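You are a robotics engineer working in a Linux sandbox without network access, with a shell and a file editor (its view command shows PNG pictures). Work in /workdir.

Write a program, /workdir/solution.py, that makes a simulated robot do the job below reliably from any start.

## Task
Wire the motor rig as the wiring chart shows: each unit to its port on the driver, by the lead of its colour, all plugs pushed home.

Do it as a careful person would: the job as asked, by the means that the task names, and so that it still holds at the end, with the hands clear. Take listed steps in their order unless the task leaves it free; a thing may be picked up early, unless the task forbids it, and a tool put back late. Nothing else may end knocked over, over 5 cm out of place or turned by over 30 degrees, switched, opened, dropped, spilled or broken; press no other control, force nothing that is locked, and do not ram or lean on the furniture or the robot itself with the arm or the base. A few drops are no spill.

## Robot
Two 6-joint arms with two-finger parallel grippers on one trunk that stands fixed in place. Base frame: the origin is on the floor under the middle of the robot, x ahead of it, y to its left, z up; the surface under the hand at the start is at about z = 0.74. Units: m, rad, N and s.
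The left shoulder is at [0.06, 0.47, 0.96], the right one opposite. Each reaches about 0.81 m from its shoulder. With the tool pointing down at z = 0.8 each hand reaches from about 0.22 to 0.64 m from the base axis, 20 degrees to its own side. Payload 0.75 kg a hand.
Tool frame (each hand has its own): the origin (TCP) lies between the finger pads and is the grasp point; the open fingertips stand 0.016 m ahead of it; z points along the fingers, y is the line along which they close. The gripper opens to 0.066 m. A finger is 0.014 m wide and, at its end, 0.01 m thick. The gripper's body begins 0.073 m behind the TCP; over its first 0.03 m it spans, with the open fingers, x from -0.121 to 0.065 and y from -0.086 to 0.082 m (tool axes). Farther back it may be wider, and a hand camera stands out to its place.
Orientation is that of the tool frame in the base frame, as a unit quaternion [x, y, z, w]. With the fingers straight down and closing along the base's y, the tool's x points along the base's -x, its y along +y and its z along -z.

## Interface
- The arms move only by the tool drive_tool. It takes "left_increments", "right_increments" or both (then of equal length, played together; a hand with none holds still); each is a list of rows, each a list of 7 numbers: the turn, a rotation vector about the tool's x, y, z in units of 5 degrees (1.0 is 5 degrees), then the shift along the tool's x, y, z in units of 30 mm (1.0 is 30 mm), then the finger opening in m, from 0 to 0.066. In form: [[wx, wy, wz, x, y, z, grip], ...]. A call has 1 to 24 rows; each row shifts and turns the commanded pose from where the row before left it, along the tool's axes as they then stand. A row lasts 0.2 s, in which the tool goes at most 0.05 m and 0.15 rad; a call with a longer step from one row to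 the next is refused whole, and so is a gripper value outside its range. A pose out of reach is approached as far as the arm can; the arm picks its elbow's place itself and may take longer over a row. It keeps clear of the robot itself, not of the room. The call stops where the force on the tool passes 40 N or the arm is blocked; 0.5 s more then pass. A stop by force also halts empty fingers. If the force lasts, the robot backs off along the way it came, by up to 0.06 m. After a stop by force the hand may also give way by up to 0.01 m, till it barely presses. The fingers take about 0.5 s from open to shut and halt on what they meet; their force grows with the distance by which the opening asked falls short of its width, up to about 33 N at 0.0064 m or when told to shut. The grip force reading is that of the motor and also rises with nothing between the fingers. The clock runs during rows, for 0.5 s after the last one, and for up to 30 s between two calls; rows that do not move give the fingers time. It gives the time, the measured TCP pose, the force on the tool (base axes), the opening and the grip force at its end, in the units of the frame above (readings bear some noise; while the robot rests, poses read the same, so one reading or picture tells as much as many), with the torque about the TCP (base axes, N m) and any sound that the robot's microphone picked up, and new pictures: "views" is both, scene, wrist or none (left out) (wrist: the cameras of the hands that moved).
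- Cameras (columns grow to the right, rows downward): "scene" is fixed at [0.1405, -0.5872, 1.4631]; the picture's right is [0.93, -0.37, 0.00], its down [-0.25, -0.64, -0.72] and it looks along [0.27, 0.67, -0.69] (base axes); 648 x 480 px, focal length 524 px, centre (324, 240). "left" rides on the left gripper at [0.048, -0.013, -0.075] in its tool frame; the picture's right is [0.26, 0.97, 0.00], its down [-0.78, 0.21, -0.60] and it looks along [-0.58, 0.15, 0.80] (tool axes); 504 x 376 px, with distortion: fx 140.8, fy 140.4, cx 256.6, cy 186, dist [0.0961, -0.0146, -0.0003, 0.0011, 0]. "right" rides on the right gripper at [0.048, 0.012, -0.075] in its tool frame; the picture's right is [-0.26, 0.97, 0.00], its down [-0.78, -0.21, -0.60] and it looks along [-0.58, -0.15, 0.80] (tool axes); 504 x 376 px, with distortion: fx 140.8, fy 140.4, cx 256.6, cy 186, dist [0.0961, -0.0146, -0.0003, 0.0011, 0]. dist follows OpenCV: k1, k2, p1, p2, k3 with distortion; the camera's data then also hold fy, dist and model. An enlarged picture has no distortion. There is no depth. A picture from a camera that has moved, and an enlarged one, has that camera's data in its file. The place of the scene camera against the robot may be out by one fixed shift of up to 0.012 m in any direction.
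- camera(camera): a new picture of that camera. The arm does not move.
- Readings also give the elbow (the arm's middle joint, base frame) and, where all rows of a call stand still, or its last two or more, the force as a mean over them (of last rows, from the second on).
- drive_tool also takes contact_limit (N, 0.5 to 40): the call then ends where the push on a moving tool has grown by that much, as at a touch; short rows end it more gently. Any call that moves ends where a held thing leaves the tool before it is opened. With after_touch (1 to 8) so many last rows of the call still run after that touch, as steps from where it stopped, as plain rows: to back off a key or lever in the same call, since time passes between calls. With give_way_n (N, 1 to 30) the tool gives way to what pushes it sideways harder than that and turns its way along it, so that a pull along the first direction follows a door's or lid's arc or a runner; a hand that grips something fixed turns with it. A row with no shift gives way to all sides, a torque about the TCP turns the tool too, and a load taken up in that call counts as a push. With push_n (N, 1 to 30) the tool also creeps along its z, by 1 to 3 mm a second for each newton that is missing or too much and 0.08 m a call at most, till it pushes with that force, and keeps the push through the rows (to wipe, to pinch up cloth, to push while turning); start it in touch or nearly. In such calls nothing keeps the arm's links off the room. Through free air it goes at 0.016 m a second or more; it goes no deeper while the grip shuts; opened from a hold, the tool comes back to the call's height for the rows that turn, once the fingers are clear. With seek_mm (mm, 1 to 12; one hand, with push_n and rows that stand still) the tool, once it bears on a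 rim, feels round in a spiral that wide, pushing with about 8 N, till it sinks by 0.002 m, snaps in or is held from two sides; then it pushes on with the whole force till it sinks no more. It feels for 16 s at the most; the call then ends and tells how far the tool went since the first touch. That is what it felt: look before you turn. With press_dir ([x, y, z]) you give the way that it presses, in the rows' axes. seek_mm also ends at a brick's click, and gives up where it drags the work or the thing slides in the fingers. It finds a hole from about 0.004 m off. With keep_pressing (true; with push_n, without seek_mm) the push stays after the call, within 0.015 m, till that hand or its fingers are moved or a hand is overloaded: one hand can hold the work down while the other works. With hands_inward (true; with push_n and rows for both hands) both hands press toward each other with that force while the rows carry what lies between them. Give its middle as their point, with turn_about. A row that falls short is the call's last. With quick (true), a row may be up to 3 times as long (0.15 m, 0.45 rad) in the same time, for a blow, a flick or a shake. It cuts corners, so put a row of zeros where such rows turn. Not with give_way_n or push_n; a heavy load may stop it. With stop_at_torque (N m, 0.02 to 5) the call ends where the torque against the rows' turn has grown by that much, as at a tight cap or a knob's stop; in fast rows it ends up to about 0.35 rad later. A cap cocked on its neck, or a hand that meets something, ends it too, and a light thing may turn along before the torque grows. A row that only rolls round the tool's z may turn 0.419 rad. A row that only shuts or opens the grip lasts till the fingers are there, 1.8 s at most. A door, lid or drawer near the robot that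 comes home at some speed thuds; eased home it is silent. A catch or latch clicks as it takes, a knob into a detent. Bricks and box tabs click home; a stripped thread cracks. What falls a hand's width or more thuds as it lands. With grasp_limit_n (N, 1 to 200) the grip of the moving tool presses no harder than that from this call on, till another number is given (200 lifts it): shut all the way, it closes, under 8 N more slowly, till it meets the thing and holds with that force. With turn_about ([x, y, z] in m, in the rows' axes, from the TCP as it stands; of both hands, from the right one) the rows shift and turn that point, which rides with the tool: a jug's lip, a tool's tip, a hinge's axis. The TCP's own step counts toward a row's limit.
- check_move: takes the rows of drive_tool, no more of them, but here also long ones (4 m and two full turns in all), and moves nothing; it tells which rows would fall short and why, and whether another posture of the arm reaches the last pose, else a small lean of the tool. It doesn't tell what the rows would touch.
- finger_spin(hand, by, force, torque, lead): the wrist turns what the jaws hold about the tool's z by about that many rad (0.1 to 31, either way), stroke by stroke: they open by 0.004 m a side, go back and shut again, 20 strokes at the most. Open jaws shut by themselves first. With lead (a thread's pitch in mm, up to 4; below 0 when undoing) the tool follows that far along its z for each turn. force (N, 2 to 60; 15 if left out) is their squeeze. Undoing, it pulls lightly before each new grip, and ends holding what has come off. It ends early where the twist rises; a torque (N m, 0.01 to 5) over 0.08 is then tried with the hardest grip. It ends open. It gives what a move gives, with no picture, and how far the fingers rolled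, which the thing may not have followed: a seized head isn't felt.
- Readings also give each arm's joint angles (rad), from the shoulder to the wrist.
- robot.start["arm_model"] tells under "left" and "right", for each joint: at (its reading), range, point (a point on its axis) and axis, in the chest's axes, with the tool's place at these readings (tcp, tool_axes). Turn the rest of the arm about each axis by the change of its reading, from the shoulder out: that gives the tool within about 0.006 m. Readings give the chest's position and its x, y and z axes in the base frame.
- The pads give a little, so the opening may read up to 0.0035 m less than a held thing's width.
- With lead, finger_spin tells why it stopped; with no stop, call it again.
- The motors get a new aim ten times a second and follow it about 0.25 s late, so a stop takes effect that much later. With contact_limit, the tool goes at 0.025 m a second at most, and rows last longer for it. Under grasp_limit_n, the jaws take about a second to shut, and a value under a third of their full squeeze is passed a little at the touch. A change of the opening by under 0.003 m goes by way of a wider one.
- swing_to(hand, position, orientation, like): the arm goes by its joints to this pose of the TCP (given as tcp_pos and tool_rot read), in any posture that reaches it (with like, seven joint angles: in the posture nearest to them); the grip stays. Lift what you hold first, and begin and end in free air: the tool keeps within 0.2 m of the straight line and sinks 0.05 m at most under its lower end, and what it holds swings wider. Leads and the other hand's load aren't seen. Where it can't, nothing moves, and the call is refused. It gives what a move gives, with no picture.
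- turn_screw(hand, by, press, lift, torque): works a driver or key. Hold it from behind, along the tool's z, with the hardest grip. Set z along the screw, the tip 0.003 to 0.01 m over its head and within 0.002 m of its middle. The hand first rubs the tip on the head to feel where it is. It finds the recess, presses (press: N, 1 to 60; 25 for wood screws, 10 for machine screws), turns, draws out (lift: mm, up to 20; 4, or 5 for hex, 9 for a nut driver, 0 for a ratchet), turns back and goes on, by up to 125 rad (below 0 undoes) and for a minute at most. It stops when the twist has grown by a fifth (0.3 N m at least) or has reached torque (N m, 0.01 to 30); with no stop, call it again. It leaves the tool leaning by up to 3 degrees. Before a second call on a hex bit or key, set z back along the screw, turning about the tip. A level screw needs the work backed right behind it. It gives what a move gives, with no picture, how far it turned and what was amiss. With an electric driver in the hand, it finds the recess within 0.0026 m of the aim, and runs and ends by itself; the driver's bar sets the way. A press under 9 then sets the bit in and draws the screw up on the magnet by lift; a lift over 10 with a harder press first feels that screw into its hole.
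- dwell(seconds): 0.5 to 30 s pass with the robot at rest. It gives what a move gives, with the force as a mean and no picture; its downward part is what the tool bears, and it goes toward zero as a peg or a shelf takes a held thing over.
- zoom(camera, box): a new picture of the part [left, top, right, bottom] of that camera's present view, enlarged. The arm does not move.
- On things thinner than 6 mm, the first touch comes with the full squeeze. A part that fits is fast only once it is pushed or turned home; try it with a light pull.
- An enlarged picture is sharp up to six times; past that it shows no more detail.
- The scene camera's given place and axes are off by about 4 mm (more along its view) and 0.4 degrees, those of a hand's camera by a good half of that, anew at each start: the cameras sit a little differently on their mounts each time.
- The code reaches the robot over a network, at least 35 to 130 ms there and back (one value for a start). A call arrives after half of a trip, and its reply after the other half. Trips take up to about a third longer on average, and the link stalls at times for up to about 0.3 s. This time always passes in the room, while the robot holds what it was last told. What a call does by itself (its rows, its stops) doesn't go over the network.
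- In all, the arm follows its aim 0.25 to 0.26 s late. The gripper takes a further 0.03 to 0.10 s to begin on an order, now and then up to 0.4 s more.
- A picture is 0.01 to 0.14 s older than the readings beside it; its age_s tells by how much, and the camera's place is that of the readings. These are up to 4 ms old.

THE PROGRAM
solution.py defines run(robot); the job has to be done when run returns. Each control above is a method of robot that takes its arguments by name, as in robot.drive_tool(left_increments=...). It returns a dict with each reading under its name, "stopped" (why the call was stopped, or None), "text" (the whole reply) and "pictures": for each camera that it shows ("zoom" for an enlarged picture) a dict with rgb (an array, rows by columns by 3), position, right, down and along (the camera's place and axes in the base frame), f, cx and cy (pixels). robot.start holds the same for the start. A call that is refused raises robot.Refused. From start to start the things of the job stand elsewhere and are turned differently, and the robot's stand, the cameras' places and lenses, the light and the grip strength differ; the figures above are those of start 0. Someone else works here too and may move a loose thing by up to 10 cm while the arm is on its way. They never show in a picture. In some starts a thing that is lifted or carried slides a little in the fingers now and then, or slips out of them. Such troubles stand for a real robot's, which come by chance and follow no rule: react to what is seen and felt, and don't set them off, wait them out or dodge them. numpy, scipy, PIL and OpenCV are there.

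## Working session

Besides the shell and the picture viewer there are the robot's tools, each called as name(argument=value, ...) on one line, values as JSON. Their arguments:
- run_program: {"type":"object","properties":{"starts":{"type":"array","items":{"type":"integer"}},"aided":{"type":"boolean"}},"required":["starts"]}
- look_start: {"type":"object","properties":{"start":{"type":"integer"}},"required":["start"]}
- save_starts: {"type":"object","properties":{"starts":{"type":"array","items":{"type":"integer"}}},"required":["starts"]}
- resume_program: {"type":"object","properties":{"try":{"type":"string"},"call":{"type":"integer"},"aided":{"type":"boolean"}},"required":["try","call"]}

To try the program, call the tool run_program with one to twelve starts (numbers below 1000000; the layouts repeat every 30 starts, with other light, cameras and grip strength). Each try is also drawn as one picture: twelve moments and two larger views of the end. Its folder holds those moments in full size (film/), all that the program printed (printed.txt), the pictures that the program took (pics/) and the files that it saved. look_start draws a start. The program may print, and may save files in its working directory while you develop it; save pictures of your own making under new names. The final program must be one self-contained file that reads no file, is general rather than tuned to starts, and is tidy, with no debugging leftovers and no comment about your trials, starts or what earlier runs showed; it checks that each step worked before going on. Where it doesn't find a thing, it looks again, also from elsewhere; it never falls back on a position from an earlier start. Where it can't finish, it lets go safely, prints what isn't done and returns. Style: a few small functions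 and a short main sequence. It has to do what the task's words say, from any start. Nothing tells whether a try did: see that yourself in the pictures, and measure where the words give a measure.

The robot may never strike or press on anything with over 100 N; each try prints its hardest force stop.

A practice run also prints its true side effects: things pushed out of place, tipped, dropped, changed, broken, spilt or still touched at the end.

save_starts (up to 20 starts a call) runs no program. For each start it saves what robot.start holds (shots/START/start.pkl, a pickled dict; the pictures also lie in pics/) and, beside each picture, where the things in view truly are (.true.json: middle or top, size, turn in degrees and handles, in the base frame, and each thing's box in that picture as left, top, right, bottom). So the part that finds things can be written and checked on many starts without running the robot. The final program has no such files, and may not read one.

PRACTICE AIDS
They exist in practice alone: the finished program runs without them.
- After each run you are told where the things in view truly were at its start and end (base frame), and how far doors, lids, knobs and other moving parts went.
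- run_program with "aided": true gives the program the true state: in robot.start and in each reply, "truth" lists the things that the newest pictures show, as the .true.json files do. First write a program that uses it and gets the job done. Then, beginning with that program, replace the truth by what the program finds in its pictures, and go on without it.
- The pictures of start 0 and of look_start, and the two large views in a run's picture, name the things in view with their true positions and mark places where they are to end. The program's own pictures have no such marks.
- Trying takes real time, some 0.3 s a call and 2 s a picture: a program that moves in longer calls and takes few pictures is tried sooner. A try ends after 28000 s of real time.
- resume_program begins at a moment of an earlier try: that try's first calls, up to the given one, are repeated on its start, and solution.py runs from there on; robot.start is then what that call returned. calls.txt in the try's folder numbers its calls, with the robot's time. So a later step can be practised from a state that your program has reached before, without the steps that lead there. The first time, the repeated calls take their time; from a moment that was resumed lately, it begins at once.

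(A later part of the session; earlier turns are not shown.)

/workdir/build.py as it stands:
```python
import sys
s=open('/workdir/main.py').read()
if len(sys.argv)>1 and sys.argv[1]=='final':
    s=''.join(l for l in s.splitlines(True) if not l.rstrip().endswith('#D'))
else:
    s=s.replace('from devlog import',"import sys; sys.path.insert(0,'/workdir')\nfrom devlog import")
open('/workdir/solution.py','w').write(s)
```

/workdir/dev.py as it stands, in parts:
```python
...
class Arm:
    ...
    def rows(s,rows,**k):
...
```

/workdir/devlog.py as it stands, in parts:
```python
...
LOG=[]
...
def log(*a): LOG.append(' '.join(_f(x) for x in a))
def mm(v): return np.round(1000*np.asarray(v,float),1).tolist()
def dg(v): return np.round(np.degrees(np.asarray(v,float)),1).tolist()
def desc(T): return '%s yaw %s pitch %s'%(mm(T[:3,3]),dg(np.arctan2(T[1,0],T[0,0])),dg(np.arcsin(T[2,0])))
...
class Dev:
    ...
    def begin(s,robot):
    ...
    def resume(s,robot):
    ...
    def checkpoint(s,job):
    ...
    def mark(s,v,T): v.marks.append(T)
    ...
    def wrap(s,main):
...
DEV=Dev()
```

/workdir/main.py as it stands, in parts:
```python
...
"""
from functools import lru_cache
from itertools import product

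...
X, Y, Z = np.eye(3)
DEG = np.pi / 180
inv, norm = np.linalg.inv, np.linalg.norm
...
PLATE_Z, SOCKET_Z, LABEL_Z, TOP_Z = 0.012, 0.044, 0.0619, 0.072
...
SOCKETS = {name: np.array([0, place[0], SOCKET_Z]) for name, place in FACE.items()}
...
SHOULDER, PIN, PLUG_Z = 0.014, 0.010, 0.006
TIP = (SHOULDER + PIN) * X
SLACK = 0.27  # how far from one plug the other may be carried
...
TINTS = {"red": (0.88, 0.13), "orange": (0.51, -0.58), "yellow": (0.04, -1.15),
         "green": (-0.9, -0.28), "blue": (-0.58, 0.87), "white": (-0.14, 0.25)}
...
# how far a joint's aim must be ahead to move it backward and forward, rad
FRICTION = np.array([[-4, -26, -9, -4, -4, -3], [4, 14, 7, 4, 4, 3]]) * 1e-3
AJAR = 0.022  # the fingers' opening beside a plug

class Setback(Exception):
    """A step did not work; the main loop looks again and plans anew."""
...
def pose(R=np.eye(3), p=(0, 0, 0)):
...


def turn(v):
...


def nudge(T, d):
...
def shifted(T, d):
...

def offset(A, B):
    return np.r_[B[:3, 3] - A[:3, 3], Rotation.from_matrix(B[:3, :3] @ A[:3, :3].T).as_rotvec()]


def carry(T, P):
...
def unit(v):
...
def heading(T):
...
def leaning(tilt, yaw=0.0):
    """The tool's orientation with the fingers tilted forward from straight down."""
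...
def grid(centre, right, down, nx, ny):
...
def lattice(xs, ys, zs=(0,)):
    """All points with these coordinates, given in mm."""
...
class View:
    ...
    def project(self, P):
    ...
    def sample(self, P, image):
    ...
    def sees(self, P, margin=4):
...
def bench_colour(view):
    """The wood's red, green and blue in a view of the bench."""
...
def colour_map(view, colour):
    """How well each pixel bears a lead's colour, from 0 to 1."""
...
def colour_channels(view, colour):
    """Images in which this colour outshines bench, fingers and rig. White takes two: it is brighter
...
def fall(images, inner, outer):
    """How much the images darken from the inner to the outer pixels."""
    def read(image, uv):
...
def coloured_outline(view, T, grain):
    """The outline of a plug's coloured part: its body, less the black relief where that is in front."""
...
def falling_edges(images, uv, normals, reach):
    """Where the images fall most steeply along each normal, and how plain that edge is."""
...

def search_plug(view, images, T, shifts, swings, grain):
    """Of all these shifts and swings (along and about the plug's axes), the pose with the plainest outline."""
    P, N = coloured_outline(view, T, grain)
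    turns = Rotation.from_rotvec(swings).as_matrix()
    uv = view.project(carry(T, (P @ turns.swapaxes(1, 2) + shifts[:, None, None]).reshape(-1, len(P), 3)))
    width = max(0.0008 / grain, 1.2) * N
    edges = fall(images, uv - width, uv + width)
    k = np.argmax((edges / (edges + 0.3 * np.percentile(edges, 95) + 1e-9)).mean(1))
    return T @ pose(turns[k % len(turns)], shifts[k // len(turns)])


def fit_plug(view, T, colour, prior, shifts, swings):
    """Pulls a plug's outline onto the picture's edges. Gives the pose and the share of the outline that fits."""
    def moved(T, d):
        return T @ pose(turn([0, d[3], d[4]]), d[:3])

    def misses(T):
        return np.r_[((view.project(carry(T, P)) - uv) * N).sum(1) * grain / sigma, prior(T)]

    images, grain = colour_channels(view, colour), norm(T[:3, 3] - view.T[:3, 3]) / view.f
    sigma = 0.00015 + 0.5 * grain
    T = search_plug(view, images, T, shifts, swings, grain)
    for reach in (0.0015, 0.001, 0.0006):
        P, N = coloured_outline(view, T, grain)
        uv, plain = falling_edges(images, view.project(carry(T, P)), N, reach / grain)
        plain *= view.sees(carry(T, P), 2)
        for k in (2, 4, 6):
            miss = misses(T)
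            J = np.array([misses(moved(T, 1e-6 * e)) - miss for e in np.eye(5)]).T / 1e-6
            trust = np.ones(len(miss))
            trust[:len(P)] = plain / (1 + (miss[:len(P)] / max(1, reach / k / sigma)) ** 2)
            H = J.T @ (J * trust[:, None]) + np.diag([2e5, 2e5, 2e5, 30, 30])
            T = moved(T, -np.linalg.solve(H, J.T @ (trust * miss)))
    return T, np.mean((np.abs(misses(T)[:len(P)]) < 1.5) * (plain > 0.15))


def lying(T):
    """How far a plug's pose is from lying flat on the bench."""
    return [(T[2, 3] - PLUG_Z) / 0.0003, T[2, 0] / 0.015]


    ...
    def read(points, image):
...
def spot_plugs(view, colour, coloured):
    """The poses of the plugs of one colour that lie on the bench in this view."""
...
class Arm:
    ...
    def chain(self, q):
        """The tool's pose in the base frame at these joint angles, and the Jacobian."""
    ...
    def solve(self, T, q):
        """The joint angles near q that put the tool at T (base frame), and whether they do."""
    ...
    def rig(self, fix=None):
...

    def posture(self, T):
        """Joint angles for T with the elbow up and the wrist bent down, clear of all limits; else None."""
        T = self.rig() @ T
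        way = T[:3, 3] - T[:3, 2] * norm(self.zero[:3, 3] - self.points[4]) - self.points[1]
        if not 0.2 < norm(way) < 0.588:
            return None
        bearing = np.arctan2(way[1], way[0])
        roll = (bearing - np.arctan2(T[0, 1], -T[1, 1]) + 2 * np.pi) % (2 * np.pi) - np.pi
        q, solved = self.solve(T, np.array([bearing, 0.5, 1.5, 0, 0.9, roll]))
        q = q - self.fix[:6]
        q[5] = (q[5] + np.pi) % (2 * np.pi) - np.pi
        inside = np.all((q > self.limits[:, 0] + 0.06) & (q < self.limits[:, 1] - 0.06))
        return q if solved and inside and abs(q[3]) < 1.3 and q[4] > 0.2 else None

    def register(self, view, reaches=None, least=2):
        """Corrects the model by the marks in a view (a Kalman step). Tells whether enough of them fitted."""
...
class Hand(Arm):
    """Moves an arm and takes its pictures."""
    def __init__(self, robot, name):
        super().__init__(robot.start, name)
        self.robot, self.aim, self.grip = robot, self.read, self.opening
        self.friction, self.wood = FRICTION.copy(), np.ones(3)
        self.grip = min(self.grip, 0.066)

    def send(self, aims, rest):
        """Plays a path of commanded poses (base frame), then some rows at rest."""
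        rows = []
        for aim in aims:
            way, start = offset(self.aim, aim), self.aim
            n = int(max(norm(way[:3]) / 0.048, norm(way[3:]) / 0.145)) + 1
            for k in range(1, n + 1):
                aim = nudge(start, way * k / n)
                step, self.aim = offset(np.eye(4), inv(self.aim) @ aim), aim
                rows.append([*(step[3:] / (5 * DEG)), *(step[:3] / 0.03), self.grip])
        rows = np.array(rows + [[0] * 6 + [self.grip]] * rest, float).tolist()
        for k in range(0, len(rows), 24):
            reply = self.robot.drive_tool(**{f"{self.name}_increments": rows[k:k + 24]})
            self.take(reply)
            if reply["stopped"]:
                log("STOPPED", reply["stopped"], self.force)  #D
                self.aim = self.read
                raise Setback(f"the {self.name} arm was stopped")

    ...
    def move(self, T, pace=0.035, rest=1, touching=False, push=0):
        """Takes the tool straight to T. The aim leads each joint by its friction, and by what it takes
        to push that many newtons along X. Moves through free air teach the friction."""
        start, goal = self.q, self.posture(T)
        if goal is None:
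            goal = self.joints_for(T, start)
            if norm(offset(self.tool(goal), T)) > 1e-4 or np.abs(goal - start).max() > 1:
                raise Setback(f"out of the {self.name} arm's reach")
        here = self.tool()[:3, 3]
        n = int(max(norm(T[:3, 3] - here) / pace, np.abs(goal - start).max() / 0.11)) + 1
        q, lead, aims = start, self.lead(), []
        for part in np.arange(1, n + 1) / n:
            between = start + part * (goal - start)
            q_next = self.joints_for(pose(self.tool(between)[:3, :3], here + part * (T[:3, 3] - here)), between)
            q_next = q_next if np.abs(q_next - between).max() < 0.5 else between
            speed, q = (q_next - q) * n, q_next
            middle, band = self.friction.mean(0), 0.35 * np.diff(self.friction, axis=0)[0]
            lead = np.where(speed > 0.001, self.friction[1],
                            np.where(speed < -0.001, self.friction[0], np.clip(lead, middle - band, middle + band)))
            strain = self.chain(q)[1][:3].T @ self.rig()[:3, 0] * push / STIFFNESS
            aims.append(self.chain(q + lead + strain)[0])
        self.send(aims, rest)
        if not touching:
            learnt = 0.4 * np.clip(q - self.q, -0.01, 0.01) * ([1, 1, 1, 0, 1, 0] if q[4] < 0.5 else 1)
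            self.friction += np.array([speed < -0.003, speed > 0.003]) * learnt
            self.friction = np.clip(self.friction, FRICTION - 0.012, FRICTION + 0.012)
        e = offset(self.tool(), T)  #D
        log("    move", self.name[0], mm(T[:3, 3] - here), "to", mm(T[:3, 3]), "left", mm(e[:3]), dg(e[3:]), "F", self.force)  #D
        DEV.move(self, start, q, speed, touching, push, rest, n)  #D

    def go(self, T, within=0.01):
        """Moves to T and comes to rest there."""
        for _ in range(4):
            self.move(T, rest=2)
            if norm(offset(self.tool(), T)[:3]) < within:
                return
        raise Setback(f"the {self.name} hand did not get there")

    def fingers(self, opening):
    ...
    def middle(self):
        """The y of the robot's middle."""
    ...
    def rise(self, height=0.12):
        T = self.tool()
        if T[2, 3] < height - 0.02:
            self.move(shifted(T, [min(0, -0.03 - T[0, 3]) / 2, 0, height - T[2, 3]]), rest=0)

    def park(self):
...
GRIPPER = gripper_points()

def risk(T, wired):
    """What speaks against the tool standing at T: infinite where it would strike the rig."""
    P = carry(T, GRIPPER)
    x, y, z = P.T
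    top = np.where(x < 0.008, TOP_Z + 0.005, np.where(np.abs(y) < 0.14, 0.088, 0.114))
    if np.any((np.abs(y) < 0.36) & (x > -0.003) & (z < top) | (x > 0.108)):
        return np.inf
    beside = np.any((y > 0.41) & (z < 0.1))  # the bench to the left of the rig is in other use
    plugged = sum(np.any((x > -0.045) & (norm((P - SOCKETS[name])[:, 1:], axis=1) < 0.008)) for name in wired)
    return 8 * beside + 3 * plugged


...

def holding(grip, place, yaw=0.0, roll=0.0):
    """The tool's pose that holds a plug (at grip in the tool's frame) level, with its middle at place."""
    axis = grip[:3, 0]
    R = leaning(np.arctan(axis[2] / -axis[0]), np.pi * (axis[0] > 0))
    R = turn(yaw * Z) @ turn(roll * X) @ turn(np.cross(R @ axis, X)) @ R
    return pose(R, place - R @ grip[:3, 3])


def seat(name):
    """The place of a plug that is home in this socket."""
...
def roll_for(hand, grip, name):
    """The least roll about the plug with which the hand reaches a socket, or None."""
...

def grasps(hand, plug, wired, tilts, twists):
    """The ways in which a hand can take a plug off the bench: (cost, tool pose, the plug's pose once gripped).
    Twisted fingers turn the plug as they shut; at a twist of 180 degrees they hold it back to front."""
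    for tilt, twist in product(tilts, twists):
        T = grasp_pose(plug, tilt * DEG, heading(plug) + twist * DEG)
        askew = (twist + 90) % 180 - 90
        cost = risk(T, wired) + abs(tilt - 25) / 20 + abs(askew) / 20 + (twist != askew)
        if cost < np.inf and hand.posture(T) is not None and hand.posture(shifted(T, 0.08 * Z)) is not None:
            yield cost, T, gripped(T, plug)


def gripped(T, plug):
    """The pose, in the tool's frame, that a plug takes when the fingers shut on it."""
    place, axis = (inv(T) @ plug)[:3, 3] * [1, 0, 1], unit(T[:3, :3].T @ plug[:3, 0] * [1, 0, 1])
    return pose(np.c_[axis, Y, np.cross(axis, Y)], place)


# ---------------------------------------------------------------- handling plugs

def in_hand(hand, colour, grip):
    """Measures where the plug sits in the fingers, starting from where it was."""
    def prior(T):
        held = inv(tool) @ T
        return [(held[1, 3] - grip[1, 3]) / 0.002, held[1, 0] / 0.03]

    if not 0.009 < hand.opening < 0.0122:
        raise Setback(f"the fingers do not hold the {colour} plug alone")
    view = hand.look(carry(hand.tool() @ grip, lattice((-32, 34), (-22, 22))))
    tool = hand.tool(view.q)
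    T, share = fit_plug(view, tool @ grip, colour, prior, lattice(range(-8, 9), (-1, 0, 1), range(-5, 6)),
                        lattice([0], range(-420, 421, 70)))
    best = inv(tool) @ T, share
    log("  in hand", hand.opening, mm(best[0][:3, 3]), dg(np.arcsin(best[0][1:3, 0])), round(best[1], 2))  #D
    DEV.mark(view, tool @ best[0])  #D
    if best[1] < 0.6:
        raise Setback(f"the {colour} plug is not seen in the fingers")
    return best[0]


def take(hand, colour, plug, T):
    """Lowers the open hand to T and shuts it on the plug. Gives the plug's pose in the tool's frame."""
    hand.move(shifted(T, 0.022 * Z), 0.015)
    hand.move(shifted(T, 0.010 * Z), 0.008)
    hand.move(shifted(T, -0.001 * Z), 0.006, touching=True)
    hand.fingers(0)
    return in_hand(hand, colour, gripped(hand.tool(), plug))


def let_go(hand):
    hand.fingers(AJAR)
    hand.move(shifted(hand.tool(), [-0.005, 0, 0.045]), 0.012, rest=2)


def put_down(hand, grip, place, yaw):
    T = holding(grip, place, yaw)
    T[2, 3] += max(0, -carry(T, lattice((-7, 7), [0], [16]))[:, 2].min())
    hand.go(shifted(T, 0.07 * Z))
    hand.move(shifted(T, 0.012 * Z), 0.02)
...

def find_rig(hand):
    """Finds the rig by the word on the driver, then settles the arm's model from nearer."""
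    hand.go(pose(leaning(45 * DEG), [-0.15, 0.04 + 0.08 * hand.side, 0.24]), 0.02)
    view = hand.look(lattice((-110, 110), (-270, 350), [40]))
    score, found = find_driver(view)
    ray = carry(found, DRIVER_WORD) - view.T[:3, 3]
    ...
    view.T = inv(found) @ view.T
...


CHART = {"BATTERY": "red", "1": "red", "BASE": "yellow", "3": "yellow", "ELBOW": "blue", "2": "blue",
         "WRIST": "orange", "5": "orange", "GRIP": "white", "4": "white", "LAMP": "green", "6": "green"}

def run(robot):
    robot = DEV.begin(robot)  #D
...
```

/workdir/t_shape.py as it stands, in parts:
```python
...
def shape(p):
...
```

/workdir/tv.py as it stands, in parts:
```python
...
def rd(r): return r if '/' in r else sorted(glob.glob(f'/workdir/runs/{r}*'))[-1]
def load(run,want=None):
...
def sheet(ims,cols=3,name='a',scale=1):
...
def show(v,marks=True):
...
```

```bash
cd /workdir && python3 - <<'E'
s=open('main.py').read()
def rep(a,b):
    global s
    assert s.count(a)==1,(s.count(a),a)
    s=s.replace(a,b)
def between(a,b,new):
    global s
    i=s.index(a);j=s.index(b,i);s=s[:i]+new+s[j:]

rep("FRICTION = np.array([[-4, -26, -9, -4, -4, -3], [4, 14, 7, 4, 4, 3]]) * 1e-3","FRICTION = np.array([[-3, -25, -8, -3, -3, -3], [3, 13, 7, 3, 3, 3]]) * 1e-3")
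rep('''def offset(A, B):''','''def backed(T, distance):
    """The tool's pose drawn back along the fingers."""
    return shifted(T, -distance * T[:3, 2])


def offset(A, B):''')

# ---- plug fit with several starts and hidden parts
between('def search_plug','def lying','''def search_plug(view, images, T, shifts, swings, grain):
    """Yields poses among these shifts and swings (along and about the plug's axes), plainest outline first."""
    P, N = coloured_outline(view, T, grain)
    turns = Rotation.from_rotvec(swings).as_matrix()
    P = carry(T, (P @ turns.swapaxes(1, 2) + shifts[:, None, None]).reshape(-1, len(P), 3))
    uv, width = view.project(P), max(0.0008 / grain, 1.2) * N
    edges = fall(images, uv - width, uv + width)
    score = (edges / (edges + 0.3 * np.percentile(edges, 95) + 1e-9)).mean(1)
    while True:
        k = score.argmax()
        yield T @ pose(turns[k % len(turns)], shifts[k // len(turns)])
        score[norm(uv[:, ::4] - uv[k, ::4], axis=2).max(1) * grain < 0.0015] = 0


def pull_plug(view, images, T, prior, hidden, grain):
    """Pulls a plug's outline onto the picture's edges. Gives the pose and the share of the outline that fits."""
    def moved(T, d):
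        return T @ pose(turn([0, d[3], d[4]]), d[:3])

    def misses(T):
        return np.r_[((view.project(carry(T, P)) - uv) * N).sum(1) * grain / sigma, prior(T)]

    sigma = 0.00015 + 0.5 * grain
    for reach in (0.0015, 0.001, 0.0006):
        P, N = coloured_outline(view, T, grain)
        uv, plain = falling_edges(images, view.project(carry(T, P)), N, reach / grain)
        weight = ~hidden(T, P) if hidden else np.ones(len(P))
        plain *= view.sees(carry(T, P), 2) * weight
        for k in (2, 4, 6):
            miss = misses(T)
            J = np.array([misses(moved(T, 1e-6 * e)) - miss for e in np.eye(5)]).T / 1e-6
            trust = np.ones(len(miss))
            trust[:len(P)] = plain / (1 + (miss[:len(P)] / max(1, reach / k / sigma)) ** 2)
            H = J.T @ (J * trust[:, None]) + np.diag([2e5, 2e5, 2e5, 30, 30])
            T = moved(T, -np.linalg.solve(H, J.T @ (trust * miss)))
    return T, np.sum((np.abs(misses(T)[:len(P)]) < 1.5) * (plain > 0.15)) / (weight.sum() + 1)


def fit_plug(view, T, colour, prior, shifts, swings, hidden=None):
    """The pose near T at which a plug fits the picture best, and the share of its outline that fits."""
    images, grain = colour_channels(view, colour), norm(T[:3, 3] - view.T[:3, 3]) / view.f
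    best = T, 0.0
    for start in islice(search_plug(view, images, T, shifts, swings, grain), 4 if hidden else 1):
        best = max(best, pull_plug(view, images, start, prior, hidden, grain), key=lambda fit: fit[1])
        if best[1] > 0.9:
            break
    return best


''')
rep("from itertools import product","from itertools import islice, product")
rep('''    """How far a plug's pose is from lying flat on the bench."""
    return [(T[2, 3] - PLUG_Z) / 0.0003, T[2, 0] / 0.015]''','''    """How far a plug's pose is from lying on the bench, on its whole length or on one end."""
    return [(T[2, 3] - PLUG_Z - SHOULDER * abs(T[2, 0])) / 0.0003, T[2, 0] / 0.03]''')

# ---- motion
rep('''        self.robot, self.aim, self.grip = robot, self.read, self.opening
        self.friction, self.wood = FRICTION.copy(), np.ones(3)
        self.grip = min(self.grip, 0.066)
''','''        self.robot, self.aim, self.grip = robot, self.read, WIDE
        self.friction, self.wood = FRICTION.copy(), np.ones(3)
        self.held = None  # the pose, in the tool's frame, of the plug in the fingers
''')
rep("AJAR = 0.022  # the fingers' opening beside a plug","AJAR, WIDE = 0.021, 0.066  # the fingers' opening beside a plug, and at the most")
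rep('''            reply = self.robot.drive_tool(**{f"{self.name}_increments": rows[k:k + 24]})
''','''            try:
                reply = self.robot.drive_tool(**{f"{self.name}_increments": rows[k:k + 24]})
            except self.robot.Refused as refusal:
                self.aim = self.read
                raise Setback(f"a move was refused: {refusal}")
''')
between('''        if not touching:
            learnt''','''        e = offset(self.tool(), T)  #D''','''        if rest and not touching:
            self.learn(speed)
''')
rep('''    def go(self, T, within=0.01):''','''    def learn(self, speed):
        """The true aim strays from the reckoned one. After a free move, the joints' lag shows how far."""
        lead, way = self.lead(), np.array([speed < -0.003, speed > 0.003])
        due = np.where(way.any(0), (way * self.friction).sum(0), np.clip(lead, *self.friction))
        excess = np.clip(lead - due, -0.015, 0.015)
        self.aim = self.chain(self.q + lead - 0.55 * excess)[0]
        self.friction = np.clip(self.friction + 0.08 * way * excess, *np.sort([0.5 * FRICTION, 1.6 * FRICTION], axis=0))

    def go(self, T, within=0.01):''')
rep('''to push that many newtons along X. Moves through free air teach the friction."""''','''to push that many newtons along X."""''')
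rep('''            self.move(shifted(T, [min(0, -0.03 - T[0, 3]) / 2, 0, height - T[2, 3]]), rest=0)''','''            self.move(shifted(T, [min(0, -0.04 - T[0, 3]) / 2, 0, height - T[2, 3]]), rest=0)''')

# ---- planning
between('def risk(T, wired)','def holding','''def clearance(P, opening):
    """How far points in the tool's frame lie outside the wedge that the fingers span."""
    x, y, z = np.moveaxis(P, -1, 0)
    k = (0.016 - z) / 0.07
    return np.max([np.abs(x) - 0.007 - 0.017 * k, np.abs(y) - opening / 2 - 0.01 - 0.017 * k, z - 0.016], axis=0)


def risk(T, wired, opening=AJAR):
    """What speaks against the tool standing at T: infinite where it would strike the rig or a plug in it."""
    x, y, z = carry(T, GRIPPER).T
    top = np.where(x < 0.008, TOP_Z + 0.005, np.where(np.abs(y) < 0.14, 0.088, 0.114))
    if np.any((np.abs(y) < 0.36) & (x > -0.003) & (z < top) | (x > 0.108)):
        return np.inf
    cost = 8 * np.any((y > 0.41) & (z < 0.1))  # the bench to the left of the rig is in other use
    for name in wired:
        gaps = clearance(carry(inv(T), SOCKETS[name] - np.arange(0.004, 0.06, 0.008)[:, None] * X), opening)
        cost += np.inf if min(gaps[:4].min() - 0.009, gaps[4] - 0.005) < 0 else 2 * (gaps[4:].min() < 0.004)
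    return cost


def grasp_pose(plug, tilt, yaw):
    """The tool's pose with the fingers' ends either side of a plug, down on the bench."""
    R = leaning(tilt, yaw)
    return pose(R, plug[:3, 3] - R[:, 2] * (0.016 - (PLUG_Z - 0.0005) / np.cos(tilt)))


''')
between('def grasps(','def gripped','''def opening_for(T, plug):
    return AJAR + 0.024 * abs(T[:3, 1] @ plug[:3, 0])


def grasps(hand, plug, wired, tilts, twists):
    """The ways in which a hand can take a plug off the bench: (cost, tool pose, the plug's pose once gripped).
    Twisted fingers turn the plug as they shut; at a twist of 180 degrees they hold it back to front."""
    for tilt, twist in product(tilts, twists):
        T = grasp_pose(plug, tilt * DEG, heading(plug) + twist * DEG)
        askew = (twist + 90) % 180 - 90
        cost = risk(T, wired, opening_for(T, plug)) + abs(tilt - 25) / 20 + abs(askew) / 15 + (twist != askew)
        if cost < np.inf and hand.posture(T) is not None and hand.posture(backed(T, 0.085)) is not None:
            yield cost + hand.strain(T), T, gripped(T, plug)


''')
rep('''    def posture(self, T):
        """Joint angles for T with the elbow up and the wrist bent down, clear of all limits; else None."""
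        T = self.rig() @ T
        way = T[:3, 3] - T[:3, 2] * norm(self.zero[:3, 3] - self.points[4]) - self.points[1]
        if not''','''    def wrist(self, T):
        """The way from the shoulder to the wrist with the tool at T, in the base frame."""
        return backed(self.rig() @ T, norm(self.zero[:3, 3] - self.points[4]))[:3, 3] - self.points[1]

    def strain(self, T):
        """A cost for working with the arm nearly straight."""
        return max(norm(self.wrist(T)) - 0.54, 0) / 0.04

    def posture(self, T):
        """Joint angles for T with the elbow up and the wrist bent down, clear of all limits; else None."""
        way, T = self.wrist(T), self.rig() @ T
        if not''')

i=s.index('# ---------------------------------------------------------------- handling plugs')
j=s.index('def find_rig(hand)')
s=s[:i]+'''# ---------------------------------------------------------------- handling plugs

def in_hand(hand, colour):
    """Measures where the plug sits in the fingers, starting from where it was."""
    def prior(T):
        held = inv(tool) @ T
        return [(held[1, 3] - hand.held[1, 3]) / 0.002, held[1, 0] / 0.06]

    def hidden(T, P):
        held, P = inv(tool) @ T, carry(inv(tool) @ T, P)
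        rays = P + np.arange(0, 0.025, 0.004)[:, None, None] * unit(carry(inv(tool), view.T[:3, 3]) - P) - held[1, 3] * Y
        return np.any((clearance(rays, hand.opening) < 0) & (np.abs(rays[..., 1]) > hand.opening / 2), axis=0)

    if not 0.009 < hand.opening < 0.0122:
        raise Setback(f"the fingers do not hold the {colour} plug alone")
    view = hand.look(carry(hand.tool() @ hand.held, lattice((-32, 34), (-22, 22))))
    tool = hand.tool(view.q)
    T, share = fit_plug(view, tool @ hand.held, colour, prior, 1.5 * lattice(range(-6, 7), (-1, 0, 1), range(-3, 4)),
                        lattice([0], range(-400, 401, 100), (-120, 0, 120)), hidden)
    g = inv(tool) @ T  #D
    log("  in hand", hand.opening, mm(g[:3, 3]), dg(np.arcsin(g[1:3, 0])), round(share, 2))  #D
    DEV.mark(view, T)  #D
    if share < 0.65:
        raise Setback(f"the {colour} plug is not seen in the fingers")
    hand.held = inv(tool) @ T


def take(hand, plug, T):
    """Moves the open hand along its fingers to T and shuts it on the plug."""
    hand.move(backed(T, 0.026), 0.015)
    hand.move(backed(T, 0.012), 0.008)
    hand.move(T, 0.006, touching=True)
    short = hand.tool()[2, 3] - T[2, 3]
    if short > 0.0012:
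        hand.move(shifted(T, -min(short, 0.003) * Z), 0.006, touching=True)
    hand.held = gripped(hand.tool(), plug)
    hand.fingers(0)


def let_go(hand):
    hand.held = None
    hand.fingers(AJAR)
    hand.move(shifted(hand.tool(), [-0.008, 0, 0.045]), 0.012, rest=2)


def laying(grip, spot):
    """The tool's pose that lays the plug in the fingers down at this spot."""
    tilt = np.arctan(grip[2, 0] / -grip[0, 0])
    kept = np.clip(tilt, -30 * DEG, 36 * DEG)
    R = leaning(kept, heading(spot) + np.pi * (grip[0, 0] > 0))
    T = pose(R, spot[:3, 3] - R @ grip[:3, 3] + (0.001 + 0.02 * abs(np.sin(tilt - kept))) * Z)
    T[2, 3] = max(T[2, 3], 0.001 + 0.016 * np.cos(kept))
    return T


def put_down(hand, T):
    hand.rise(0.09)
    hand.go(shifted(T, 0.07 * Z))
    hand.move(shifted(T, 0.012 * Z), 0.02)
    hand.move(T, 0.006, touching=True)
    let_go(hand)


def look_at_face(hand, name):
    """Corrects the arm's model by the marks on both sides of a socket."""
    for side in (1, -1):
        hand.register(hand.look(SOCKETS[name] + lattice([0], (-25 * side, 115 * side), (-38, 30))))


def pin_error(hand, name):
    """Where the pin's tip is, from the socket's mouth."""
    return carry(hand.tool() @ hand.held, TIP) - SOCKETS[name]


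def line_up(hand, colour, name, roll):
    """Brings the pin to just before the socket, always from behind so that the joints' friction stays the same."""
    for attempt in range(3):
        for gap in (0.024, 0.016, 0.011, 0.007, 0.0035):
            hand.move(holding(hand.held, seat(name) - (PIN + gap) * X, 0, roll), 0.012)
            if gap == 0.016:
                in_hand(hand, colour)
        log("  lined up", name, mm(pin_error(hand, name)))  #D
        if norm(pin_error(hand, name)[1:]) < 0.0013 + 0.0005 * attempt:
            return
    raise Setback(f"the pin does not come to rest before socket {name}")


def push_home(hand, name, roll):
    """Pushes the plug along its axis, harder by steps, till its shoulder meets the face. Tells if the pin went in."""
    depth = pin_error(hand, name)[0]
    for force in (2, 6, 10, 13, 16, 19, 22):
        hand.move(holding(hand.held, seat(name) + min(depth + 0.004 - PIN, 0.002) * X, 0, roll), 0.002, touching=True, push=force)
        before, depth = depth, pin_error(hand, name)[0]
        log("  push", force, mm(pin_error(hand, name)), hand.force)  #D
        if depth - before < 0.0005 and (depth > PIN - 0.0015 and force > 12 or depth < 0.0025 and force > 9):
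            break
    hand.send([hand.chain(hand.q + hand.friction.mean(0))[0]], 1)
    return depth > 0.004


def insert(hand, colour, name):
    """Carries the plug to a socket, pushes it home and lets go."""
    for _ in range(3):
        roll = roll_for(hand, hand.held, name)
        if roll is None:
            break
        hand.go(holding(hand.held, seat(name) + [-0.025, 0, 0.05], 0, roll), 0.005)
        look_at_face(hand, name)
        in_hand(hand, colour)
        line_up(hand, colour, name, roll)
        if push_home(hand, name, roll):
            return let_go(hand)
        hand.move(holding(hand.held, seat(name) - (PIN + 0.015) * X, 0, roll), 0.005, touching=True)
        in_hand(hand, colour)
    raise Setback(f"the {colour} plug does not go into socket {name}")


def standing_out(hand, colour, name):
    """Looks at a socket. Gives how far its plug is from home, or None if none is seen there."""
    def prior(T):
        return np.r_[(carry(T, SHOULDER * X) - SOCKETS[name])[1:] / 0.0001, T[1:3, 0] / 0.02]

    view = hand.look(seat(name) + lattice((-40, 25), (-30, 30)))
    T, share = fit_plug(view, pose(p=seat(name)), colour, prior, lattice(range(-10, 2), (-1, 0, 1)), lattice([0], [0]))
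    hue = view.sample(carry(T, lattice(range(-10, 11, 2), [0]))[None], colour_map(view, colour)).mean()
    log("  seated", colour, name, desc(T), round(share, 2), round(hue, 2))  #D
    DEV.mark(view, T)  #D
    return seat(name)[0] - T[0, 3] if share > 0.55 and (hue > 0.3 or share > 0.8) else None


def make_sure(hand, colour, name):
    """Looks at a socket from close by, and pushes again on a plug that stands out. Tells if it is home."""
    roll = roll_for(hand, USUAL_GRIP, name)
    for _ in range(3):
        look_at_face(hand, name)
        out = standing_out(hand, colour, name)
        if out is None or out < 0.0007 or roll is None:
            break
        plug = pose(p=seat(name) - out * X)
        take(hand, plug, holding(USUAL_GRIP, plug[:3, 3], 0, roll))
        try:
            in_hand(hand, colour)
            push_home(hand, name, roll)
        finally:
            let_go(hand)
    return out is not None


# ---------------------------------------------------------------- the job

class Job:
    """What is wanted, what is done, and where the loose plugs were last seen."""

    def __init__(self, hands, chart):
        self.hands, self.wanted, self.wired = hands, chart, []
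        self.loose = {colour: [] for colour in TINTS}
        self.bench = grid(np.array([-0.16, 0, 0.003]), 0.002 * Y, 0.002 * X, 220, 78)
        self.clutter = np.zeros(self.bench.shape[:2], np.float32)
        self.failed = {}

    def open_sockets(self, colour):
        return [name for name, c in self.wanted.items() if c == colour and name not in self.wired]

    def use(self, hand):
        for other in self.hands:
            if other is not hand:
                other.park()
        hand.rise()

    def note(self, view):
        """Takes in the plugs and cords that a view shows."""
        maps = {colour: colour_map(view, colour) for colour in TINTS}
        eye = view.T[:3, 3]
        in_view = view.sees(self.bench) & ((self.bench - eye) @ view.T[:3, 2] > 0)
        self.clutter[in_view] = view.sample(self.bench, np.max(list(maps.values()), 0))[in_view]
        for colour, known in self.loose.items():
            count = len(self.open_sockets(colour))
            seen = spot_plugs(view, colour, maps[colour]) if count else []
            seated = [unit(seat(name) - eye) for name in self.wired if self.wanted[name] == colour]
            seen = [T for T in seen if all(norm(unit(T[:3, 3] - eye) - ray) > 0.04 for ray in seated)]
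            for T in seen:  #D
                DEV.mark(view, T)  #D
            known = [K for K in known if not view.sees(carry(K, lattice((-45, 45), (-30, 30)))).all()
                     and all(norm(K[:3, 3] - T[:3, 3]) > 0.02 for T in seen)]
            self.loose[colour] = (seen + known)[:count]

    def survey(self, hand, y):
        """Looks down on the stretch of the bench around y, from as near to it as the hand gets."""
        self.use(hand)
        y = hand.middle() + hand.side * np.clip((y - hand.middle()) * hand.side, -0.04, 0.3)
        poses = (pose(leaning(tilt * DEG), [-0.18, y, 0.19]) for tilt in (20, 12, 4))
        hand.go(next(T for T in poses if hand.posture(T) is not None), 0.02)
        view = hand.look(y * Y + np.r_[lattice([-270], (-140, 140)), lattice([0], (-170, 170), [70])])
        hand.register(view)
        view.wood = hand.wood = bench_colour(view)
        self.note(view)

    def nearer(self, y):
        return self.hands[int(y < self.hands[0].middle())]

    def sweep(self):
        for y in (0.28, 0.1, -0.1, -0.28):
            self.survey(self.nearer(y), y)

    def crowding(self, plug):
        """How much lies where the fingers would go."""
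        P = carry(plug, lattice(range(-10, 15, 2), (-22, -19, -16, -13, -10, 10, 13, 16, 19, 22)))
        j, i = np.int32(np.round((P - self.bench[0, 0])[:, :2] / 0.002)).T
        return self.clutter[np.clip(j, 0, self.clutter.shape[0] - 1), np.clip(i, 0, self.clutter.shape[1] - 1)].mean()

    def draping(self, colour, plug):
        """How much the lead of this colour, once wired, will be in the way of taking a plug."""
        a, b = (SOCKETS[name][1] for name, c in self.wanted.items() if c == colour)
        t = np.linspace(0, 1, 25)
        cord = np.c_[np.interp(t, [0, 0.1, 0.5, 0.9, 1], [-0.02, -0.05, -0.16, -0.05, -0.02]), np.interp(t, [0.1, 0.9], [a, b])]
        return np.max(np.exp(-(norm(cord - plug[:2, 3], axis=1) / 0.03) ** 2) * np.clip(2.6 + 13 * cord[:, 0], 0.6, 2))

    def turn_cost(self, colour):
        """What speaks against wiring this lead next: the plugs it will cover, less its own that others would."""
        others = [c for c in TINTS if c != colour and self.open_sockets(c)]
        harm = sum(self.draping(colour, plug) for c in others for plug in self.loose[c])
        gain = sum(self.draping(c, plug) for c in others for plug in self.loose[colour])
        begun = len(self.open_sockets(colour)) == 1
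        return (-6 if begun else np.clip(harm - gain, -3, 3)) + 2 * self.failed.get(colour, 0)

    def direct(self, plug, names, twists=(0, -20, 20)):
        """The ways to take a plug straight to one of these sockets: (cost, hand, tool pose, socket)."""
        for hand in self.hands:
            for cost, T, grip in grasps(hand, plug, self.wired, (25, 31, 19), twists):
                for name in names:
                    roll = roll_for(hand, grip, name)
                    if roll is not None:
                        yield cost + 6 * abs(roll) + hand.strain(holding(grip, seat(name))), hand, T, name

    def free_spot(self, hand, grip, colour, y):
        """The tool's pose that lays a plug at a clear spot near y from which a hand can wire it, or None."""
        names, spots = self.open_sockets(colour), []
        anchors = [SOCKETS[name] for name in self.wired if self.wanted[name] == colour]
        for x, across, yaw in product((-0.1, -0.13, -0.16), np.arange(-0.28, 0.29, 0.02), np.array([0, -25, 25]) * DEG):
            spot = pose(turn(yaw * Z), [x, across, PLUG_Z])
            if all(norm(spot[:3, 3] - anchor) < SLACK - 0.03 for anchor in anchors):
                cost = 10 * (self.crowding(spot) + self.crowding(shifted(spot, 0.01 * Y))) + abs(yaw) + 3 * abs(across - y)
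                spots.append((cost, len(spots), spot))
        for _, _, spot in sorted(spots):
            T = laying(grip, spot)
            if risk(T, self.wired) == 0 and hand.posture(T) is not None and hand.posture(shifted(T, 0.07 * Z)) is not None:
                margins = (shifted(nudge(spot, np.r_[0, 0, 0, 0, 0, s * 0.25]), 0.01 * X) for s in (1, -1))
                if all(any(self.direct(P, names, [0])) for P in margins):
                    return T

    def ways(self, colour, plug):
        """What can be done with a plug, cheapest first: (cost, hand, tool pose, socket or None to lay it elsewhere)."""
        names = self.open_sockets(colour)
        ways = []
        for cost, hand, T, name in self.direct(plug, names):
            crossing = any((plug[1, 3] - P[1, 3]) * (SOCKETS[name] - SOCKETS[other])[1] < 0 for P in self.loose[colour] for other in names)
            ways.append((cost + 1.5 * crossing + 0.5 * name.isdigit(), hand, T, name))
        if all(way[0] > 3.5 for way in ways):
            for hand in self.hands:
                found = sorted(grasps(hand, plug, self.wired, (25, 12, 0), (0, -30, 30, 150, 180, 210)), key=lambda g: g[0])
                for cost, T, grip in found[:2]:
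                    if self.free_spot(hand, grip, colour, plug[1, 3]) is not None:
                        ways.append((cost + 3.5, hand, T, None))
                        break
        return sorted(ways, key=lambda way: way[0])

    def plan(self):
        """The next thing to do: (hand, colour, plug, tool pose, socket or None), or None."""
        plugs = [(12 * self.crowding(plug) + self.turn_cost(colour), colour, plug) for colour in TINTS for plug in self.loose[colour]]
        log("  turns", [(c, round(float(b), 1)) for b, c, _ in plugs])  #D
        least, best = np.inf, None
        for base, colour, plug in sorted(plugs, key=lambda p: p[0]):
            for cost, hand, T, name in self.ways(colour, plug)[:1] if base < least else ():
                if base + cost < least:
                    least, best = base + cost, (hand, colour, plug, T, name)
        if best:  #D
            log("PLAN", round(least, 1), best[0].name, best[1], desc(best[2]), "tilt", dg(np.arccos(min(1, -best[3][2, 2]))), "twist", dg(heading(inv(best[2]) @ best[3] @ pose(turn(np.pi * Y)))), "crowd", round(self.crowding(best[2]), 2), "->", best[4])  #D
        return best

    def pick(self, hand, colour, plug, T):
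        """Looks once more from close by, takes the plug and lifts it."""
        self.use(hand)
        hand.grip = opening_for(T, plug)
        hand.move(backed(T, 0.085), rest=0)
        hand.go(backed(T, 0.055))
        self.loose[colour] = [P for P in self.loose[colour] if P is not plug]
        self.note(hand.look(carry(plug, lattice((-50, 45), (-45, 45)))))
        for seen in self.loose[colour]:
            if norm(offset(plug, seen)[:3]) < 0.012 and abs(heading(inv(plug) @ seen)) < 0.25:
                break
        else:
            raise Setback(f"the {colour} plug is not where it was")
        self.loose[colour] = [P for P in self.loose[colour] if P is not seen]
        tilt, yaw = np.arccos(min(1, -T[2, 2])), np.arctan2(-T[0, 1], T[1, 1])
        take(hand, seen, grasp_pose(seen, tilt, yaw + heading(seen) - heading(plug)))
        log("  shut", hand.opening)  #D
        hand.move(backed(hand.tool(), 0.085), 0.02, rest=2)

    def lay_aside(self, hand, colour):
        """Lays down what the hand holds, at a clear spot if it reaches one."""
        here = carry(hand.tool(), hand.held[:3, 3])
        T = self.free_spot(hand, hand.held, colour, here[1]) if hand.opening > 0.002 else None
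        log("  lay aside", None if T is None else desc(T @ hand.held))  #D
        if T is not None:
            put_down(hand, T)

    def step(self):
        """Wires one plug, or lays it where it can be wired from, and looks at the bench again."""
        way = self.plan()
        if not way:
            return self.sweep()
        hand, colour, plug, T, name = way
        try:
            self.pick(hand, colour, plug, T)
            if name:
                in_hand(hand, colour)
                insert(hand, colour, name)
                if make_sure(hand, colour, name):
                    self.wired.append(name)
        except Setback as setback:
            log("SETBACK", setback)  #D
            self.failed[colour] = self.failed.get(colour, 0) + 1
        with suppress(Setback):
            if hand.held is not None:
                self.lay_aside(hand, colour)
        if hand.held is not None:
            let_go(hand)
        places = [P[1, 3] for P in self.loose[colour]] + [hand.tool()[1, 3]] * (name not in self.wired)
        self.survey(hand, np.mean(places or [(plug[1, 3] + hand.tool()[1, 3]) / 2]))

    def inspect(self):
        """Looks along the whole row of sockets, and from close by at any that is in doubt."""
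        for names in np.reshape(list(SOCKETS), (4, 3)).tolist():
            y = SOCKETS[names[1]][1]
            hand, doubtful = self.nearer(y), []
            self.use(hand)
            hand.grip = WIDE
            hand.go(pose(leaning(42 * DEG), [-0.1, y, 0.125]))
            look_at_face(hand, names[1])
            for name in names:
                out = standing_out(hand, self.wanted[name], name)
                if out is None or out > 0.001:
                    doubtful.append(name)
            for name in doubtful:
                hand = self.nearer(SOCKETS[name][1])
                self.use(hand)
                hand.grip = AJAR
                hand.go(shifted(holding(USUAL_GRIP, seat(name)), [-0.01, 0, 0.05]))
                if not make_sure(hand, self.wanted[name], name):
                    self.wired.remove(name)


'''+s[j:]
rep('''# ---------------------------------------------------------------- handling plugs
''','''USUAL_GRIP = gripped(grasp_pose(np.eye(4), 25 * DEG, 0), np.eye(4))


# ---------------------------------------------------------------- handling plugs
''')
rep("from functools import lru_cache","from contextlib import suppress\nfrom functools import lru_cache")
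s=s[:s.index('def run(robot)')]+'''def prepare(robot):
    """Finds the rig with both hands, reads the chart and looks over the bench."""
    hands = [Hand(robot, "left"), Hand(robot, "right")]
    for hand in hands:
        hand.park()
    for hand in hands:
        find_rig(hand)
        hand.park()
    job = Job(hands, CHART)
    job.sweep()
    return job


def run(robot):
    robot = DEV.begin(robot)  #D
    job = DEV.resume(robot) or prepare(robot)  #D
    #F job = prepare(robot)
    for _ in range(26):
        DEV.checkpoint(job)  #D
        try:
            if len(job.wired) < len(job.wanted):
                job.step()
            else:
                job.inspect()
                if len(job.wired) == len(job.wanted):
                    break
        except Setback as setback:
            log("SETBACK outer", setback)  #D
            print(setback)
    for hand in job.hands:
        hand.park()
    print("not wired:", [name for name in job.wanted if name not in job.wired])
run = DEV.wrap(run)  #D
'''
open('main.py','w').write(s)
b=open('build.py').read()
open('build.py','w').write(b.replace("if not l.rstrip().endswith('#D'))","if not l.rstrip().endswith('#D')).replace('#F ','')"))
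E
cat > t_ih.py <<'E'
import tv,cv2,numpy as np,re,sys,time,devlog
from main import *
L=open(tv.rd(sys.argv[1])+'/log.txt').read().split('\n')
col={};c=None
for i,l in enumerate(L):
    if l.startswith('PLAN'): c=l.split()[3];tilt=float(l.split('tilt')[1].split()[0])
    m=re.match(r'\s+look (\d+) in_hand',l)
    if m: col[int(m[1])]=c,tilt
V=tv.load(sys.argv[1],lambda d:d['tag']=='in_hand' and eval(sys.argv[2],dict(c=col[d['n']][0]),d))
ims=[];t0=time.time()
class H:
    opening=0.0106
    def tool(s,q=None): return v.toolT
    def look(s,p): return v
for n,v in V.items():
    c,tilt=col[n];h=H();h.held=gripped(grasp_pose(np.eye(4),tilt*DEG,0),np.eye(4));o=inv(v.toolT)@v.marks[0];v.marks=[]
    try: in_hand(h,c)
    except Setback: pass
    print(n,c,devlog.LOG[-1][17:],'tip',mm(carry(inv(v.toolT)@v.marks[0],TIP)),'old',mm(carry(o,TIP)))
    ims.append(tv.show(v))
print((time.time()-t0)/len(V))
tv.sheet(ims[:36],6,scale=0.6)
E
python3 t_ih.py 013 "(c=='white' and (n<580 or n>770 or n in (620,665))) or n in (38,40,44,47,86,89,248,282,294,389,391,465,467,471)"
```

```text
38 red [2.2, -1.3, 13.8] [-1.6, 24.8] 0.98 tip [-19.6, -2.0, 23.9] old [-19.8, -1.8, 24.3]
40 red [2.3, -1.4, 13.6] [-1.5, 25.1] 0.98 tip [-19.4, -2.0, 23.8] old [-19.5, -2.0, 23.9]
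44 red [2.2, -1.3, 13.8] [-1.5, 25.0] 0.98 tip [-19.5, -2.0, 24.0] old [-19.5, -1.9, 24.0]
47 red [2.1, -1.3, 13.8] [-1.6, 24.6] 0.98 tip [-19.7, -2.0, 23.8] old [-19.7, -1.9, 23.9]
86 red [-0.7, -1.2, 12.2] [-0.2, 17.7] 0.98 tip [-23.6, -1.3, 19.5] old [-23.8, -0.5, 21.4]
89 red [-0.6, -1.2, 11.9] [0.0, 17.7] 0.98 tip [-23.5, -1.2, 19.2] old [-25.0, -0.8, 20.0]
248 green [2.6, 1.1, 12.1] [0.7, 24.8] 0.96 tip [-19.1, 1.4, 22.1] old [-19.2, 1.1, 22.4]
282 yellow [-1.0, -1.3, 12.6] [-1.0, 24.5] 0.98 tip [-22.8, -1.8, 22.6] old [-29.3, -0.6, 30.3]
294 yellow [-1.1, -1.3, 12.8] [-1.0, 24.1] 0.98 tip [-22.9, -1.7, 22.6] old [-23.1, -1.5, 22.9]
375 white [1.7, -1.1, 9.7] [1.0, 28.0] 0.81 tip [-19.5, -0.7, 21.0] old [-17.8, 0.1, 27.0]
377 white [1.8, -1.3, 11.2] [-0.2, 31.0] 0.82 tip [-18.8, -1.4, 23.6] old [-53.5, 1.9, 66.8]
389 blue [1.0, -1.2, 10.5] [0.2, 22.1] 0.98 tip [-21.2, -1.1, 19.6] old [-21.3, -0.3, 21.9]
391 blue [1.0, -1.2, 10.5] [0.2, 22.1] 0.98 tip [-21.2, -1.2, 19.6] old [-21.4, -0.7, 20.6]
465 yellow [-1.2, -1.3, 13.0] [-1.4, 25.1] 0.98 tip [-22.9, -1.9, 23.2] old [-21.4, 0.3, 29.3]
467 yellow [-1.1, -1.3, 12.8] [-1.1, 25.0] 0.98 tip [-22.8, -1.8, 23.0] old [-23.0, -1.7, 23.2]
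471 yellow [-1.3, -1.3, 13.2] [-1.6, 24.6] 0.95 tip [-23.1, -2.0, 23.2] old [-22.0, 0.0, 28.4]
504 white [1.1, -1.3, 12.0] [-0.1, 30.4] 0.87 tip [-19.6, -1.4, 24.1] old [-18.8, 0.1, 27.8]
506 white [1.1, -1.4, 11.8] [-0.3, 30.0] 0.98 tip [-19.7, -1.5, 23.8] old [-21.0, -0.1, 23.7]
518 white [1.5, -1.5, 13.0] [-1.1, 27.8] 0.85 tip [-19.8, -1.9, 24.1] old [-19.1, 0.2, 29.8]
520 white [1.5, -1.5, 12.7] [-1.1, 27.7] 0.96 tip [-19.8, -2.0, 23.9] old [-19.9, -1.8, 24.6]
524 white [1.4, -1.5, 12.8] [-1.1, 27.3] 0.92 tip [-20.0, -2.0, 23.8] old [-19.9, -1.8, 24.7]
527 white [1.4, -1.5, 13.0] [-0.7, 27.8] 0.98 tip [-19.8, -1.8, 24.2] old [-34.8, -1.0, 27.6]
567 white [6.9, -1.7, 12.4] [-9.5, 30.9] 0.98 tip [-13.3, -5.7, 24.7] old [-13.4, -5.2, 25.3]
569 white [6.9, -1.8, 12.1] [-9.3, 29.7] 0.97 tip [-13.6, -5.6, 24.0] old [-13.5, -5.4, 24.7]
573 white [6.9, -1.7, 12.2] [-9.0, 30.3] 0.95 tip [-13.4, -5.5, 24.3] old [-13.5, -5.4, 24.7]
576 white [6.9, -1.7, 12.2] [-8.9, 30.1] 0.98 tip [-13.6, -5.4, 24.2] old [-13.5, -5.3, 24.8]
620 white [4.7, -1.7, 14.1] [-1.8, 29.8] 0.98 tip [-16.1, -2.4, 26.0] old [-16.1, -2.5, 26.3]
665 white [0.5, 0.6, 17.2] [-2.8, 29.8] 0.95 tip [-20.2, -0.6, 29.1] old [-20.3, -0.6, 29.6]
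779 white [0.9, -1.3, 12.7] [2.3, 29.8] 0.98 tip [-19.9, -0.3, 24.6] old [-20.3, -0.0, 25.4]
781 white [16.0, -0.7, -4.6] [1.7, 44.6] 0.4 tip [-1.1, -0.0, 12.3] old [-30.8, 2.2, 37.9]
795 white [2.7, 0.9, 9.5] [0.6, 33.7] 0.96 tip [-17.2, 1.2, 22.8] old [-21.5, -0.8, 34.2]
808 white [2.7, 0.9, 9.1] [0.6, 36.2] 0.98 tip [-16.7, 1.2, 23.2] old [-18.0, -0.9, 31.3]
821 white [1.9, 1.0, 9.6] [0.5, 35.7] 0.98 tip [-17.6, 1.2, 23.6] old [-18.5, 0.5, 20.8]
823 white [2.5, 1.2, 8.7] [0.8, 36.2] 0.76 tip [-16.9, 1.5, 22.8] old [-28.6, 0.4, 34.7]
835 white [7.7, 1.2, 7.1] [0.6, 41.8] 0.91 tip [-10.2, 1.4, 23.1] old [-10.4, 1.0, 23.6]
837 white [7.9, 1.1, 6.8] [0.1, 42.0] 0.88 tip [-10.0, 1.1, 22.8] old [-31.6, 0.4, 37.7]
849 white [7.6, 1.0, 4.9] [0.1, 39.8] 0.98 tip [-10.9, 1.1, 20.3] old [-11.1, 0.9, 20.6]
851 white [7.5, 1.0, 5.0] [0.2, 39.6] 0.82 tip [-11.0, 1.1, 20.3] old [-11.1, 0.9, 20.6]
0.14434849588494553
```

```bash
cd /workdir && python3 build.py && python3 -m pyflakes solution.py 2>/dev/null; cat > sm.py <<'E'
import sys,glob,re
for d in sorted(glob.glob(f'/workdir/runs/{sys.argv[1]}*'),key=lambda d:int(d.split('start')[-1])):
    try: L=open(d+'/log.txt').read().split('\n')
    except OSError: print(d,'no log');continue
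    rigs=[l for l in L if l.startswith('rig') and '[' in l]
    print('#####',d.split('/')[-1],[l for l in L if l.startswith('== end')],rigs[0][9:42] if rigs else '')
    line='';n=''
    for l in L:
        if l.startswith('== call'): n=l.split()[2]
        if l.startswith('PLAN'):
            if line and (len(sys.argv)>2 or '!' in line or 'None' in line): print(line)
            w=l.split();p=re.search(r'\[(.*?)\]',l)[1].split(',');line=f"{n} {w[1]} {w[2][0]} {w[3]} ({float(p[0]):.0f},{float(p[1]):.0f},{float(w[w.index('yaw')+1]):.0f}) t{w[w.index('tilt')+1]} w{w[w.index('twist')+1]} c{w[w.index('crowd')+1]} ->{w[-1]}"
        elif l.startswith('  lined'): line+=' L'+','.join(re.search(r'\[(.*?)\]',l)[1].split(', ')[1:])
        elif l.startswith('  seated'):
            x=float(re.search(r'\[(.*?),',l)[1]);w=l.split();bad=x<-14.7 or float(w[-2])<0.7
            line+=f" {'!' if bad else ''}S{w[2]}:{x}"+(f'/{w[-2]}/{w[-1]}' if bad else '')
        elif l.startswith('SETBACK'): line+=' !'+l[8:]
        elif l.startswith('STOPPED'): line+=' !'+l[8:70]
        elif l.startswith('  lay aside'): line+=' lay'+l[11:50].split(' pitch')[0]
        elif l.startswith('Traceback'): line+=' !CRASH'
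    print(line)
E
```

```text
(no output)
```

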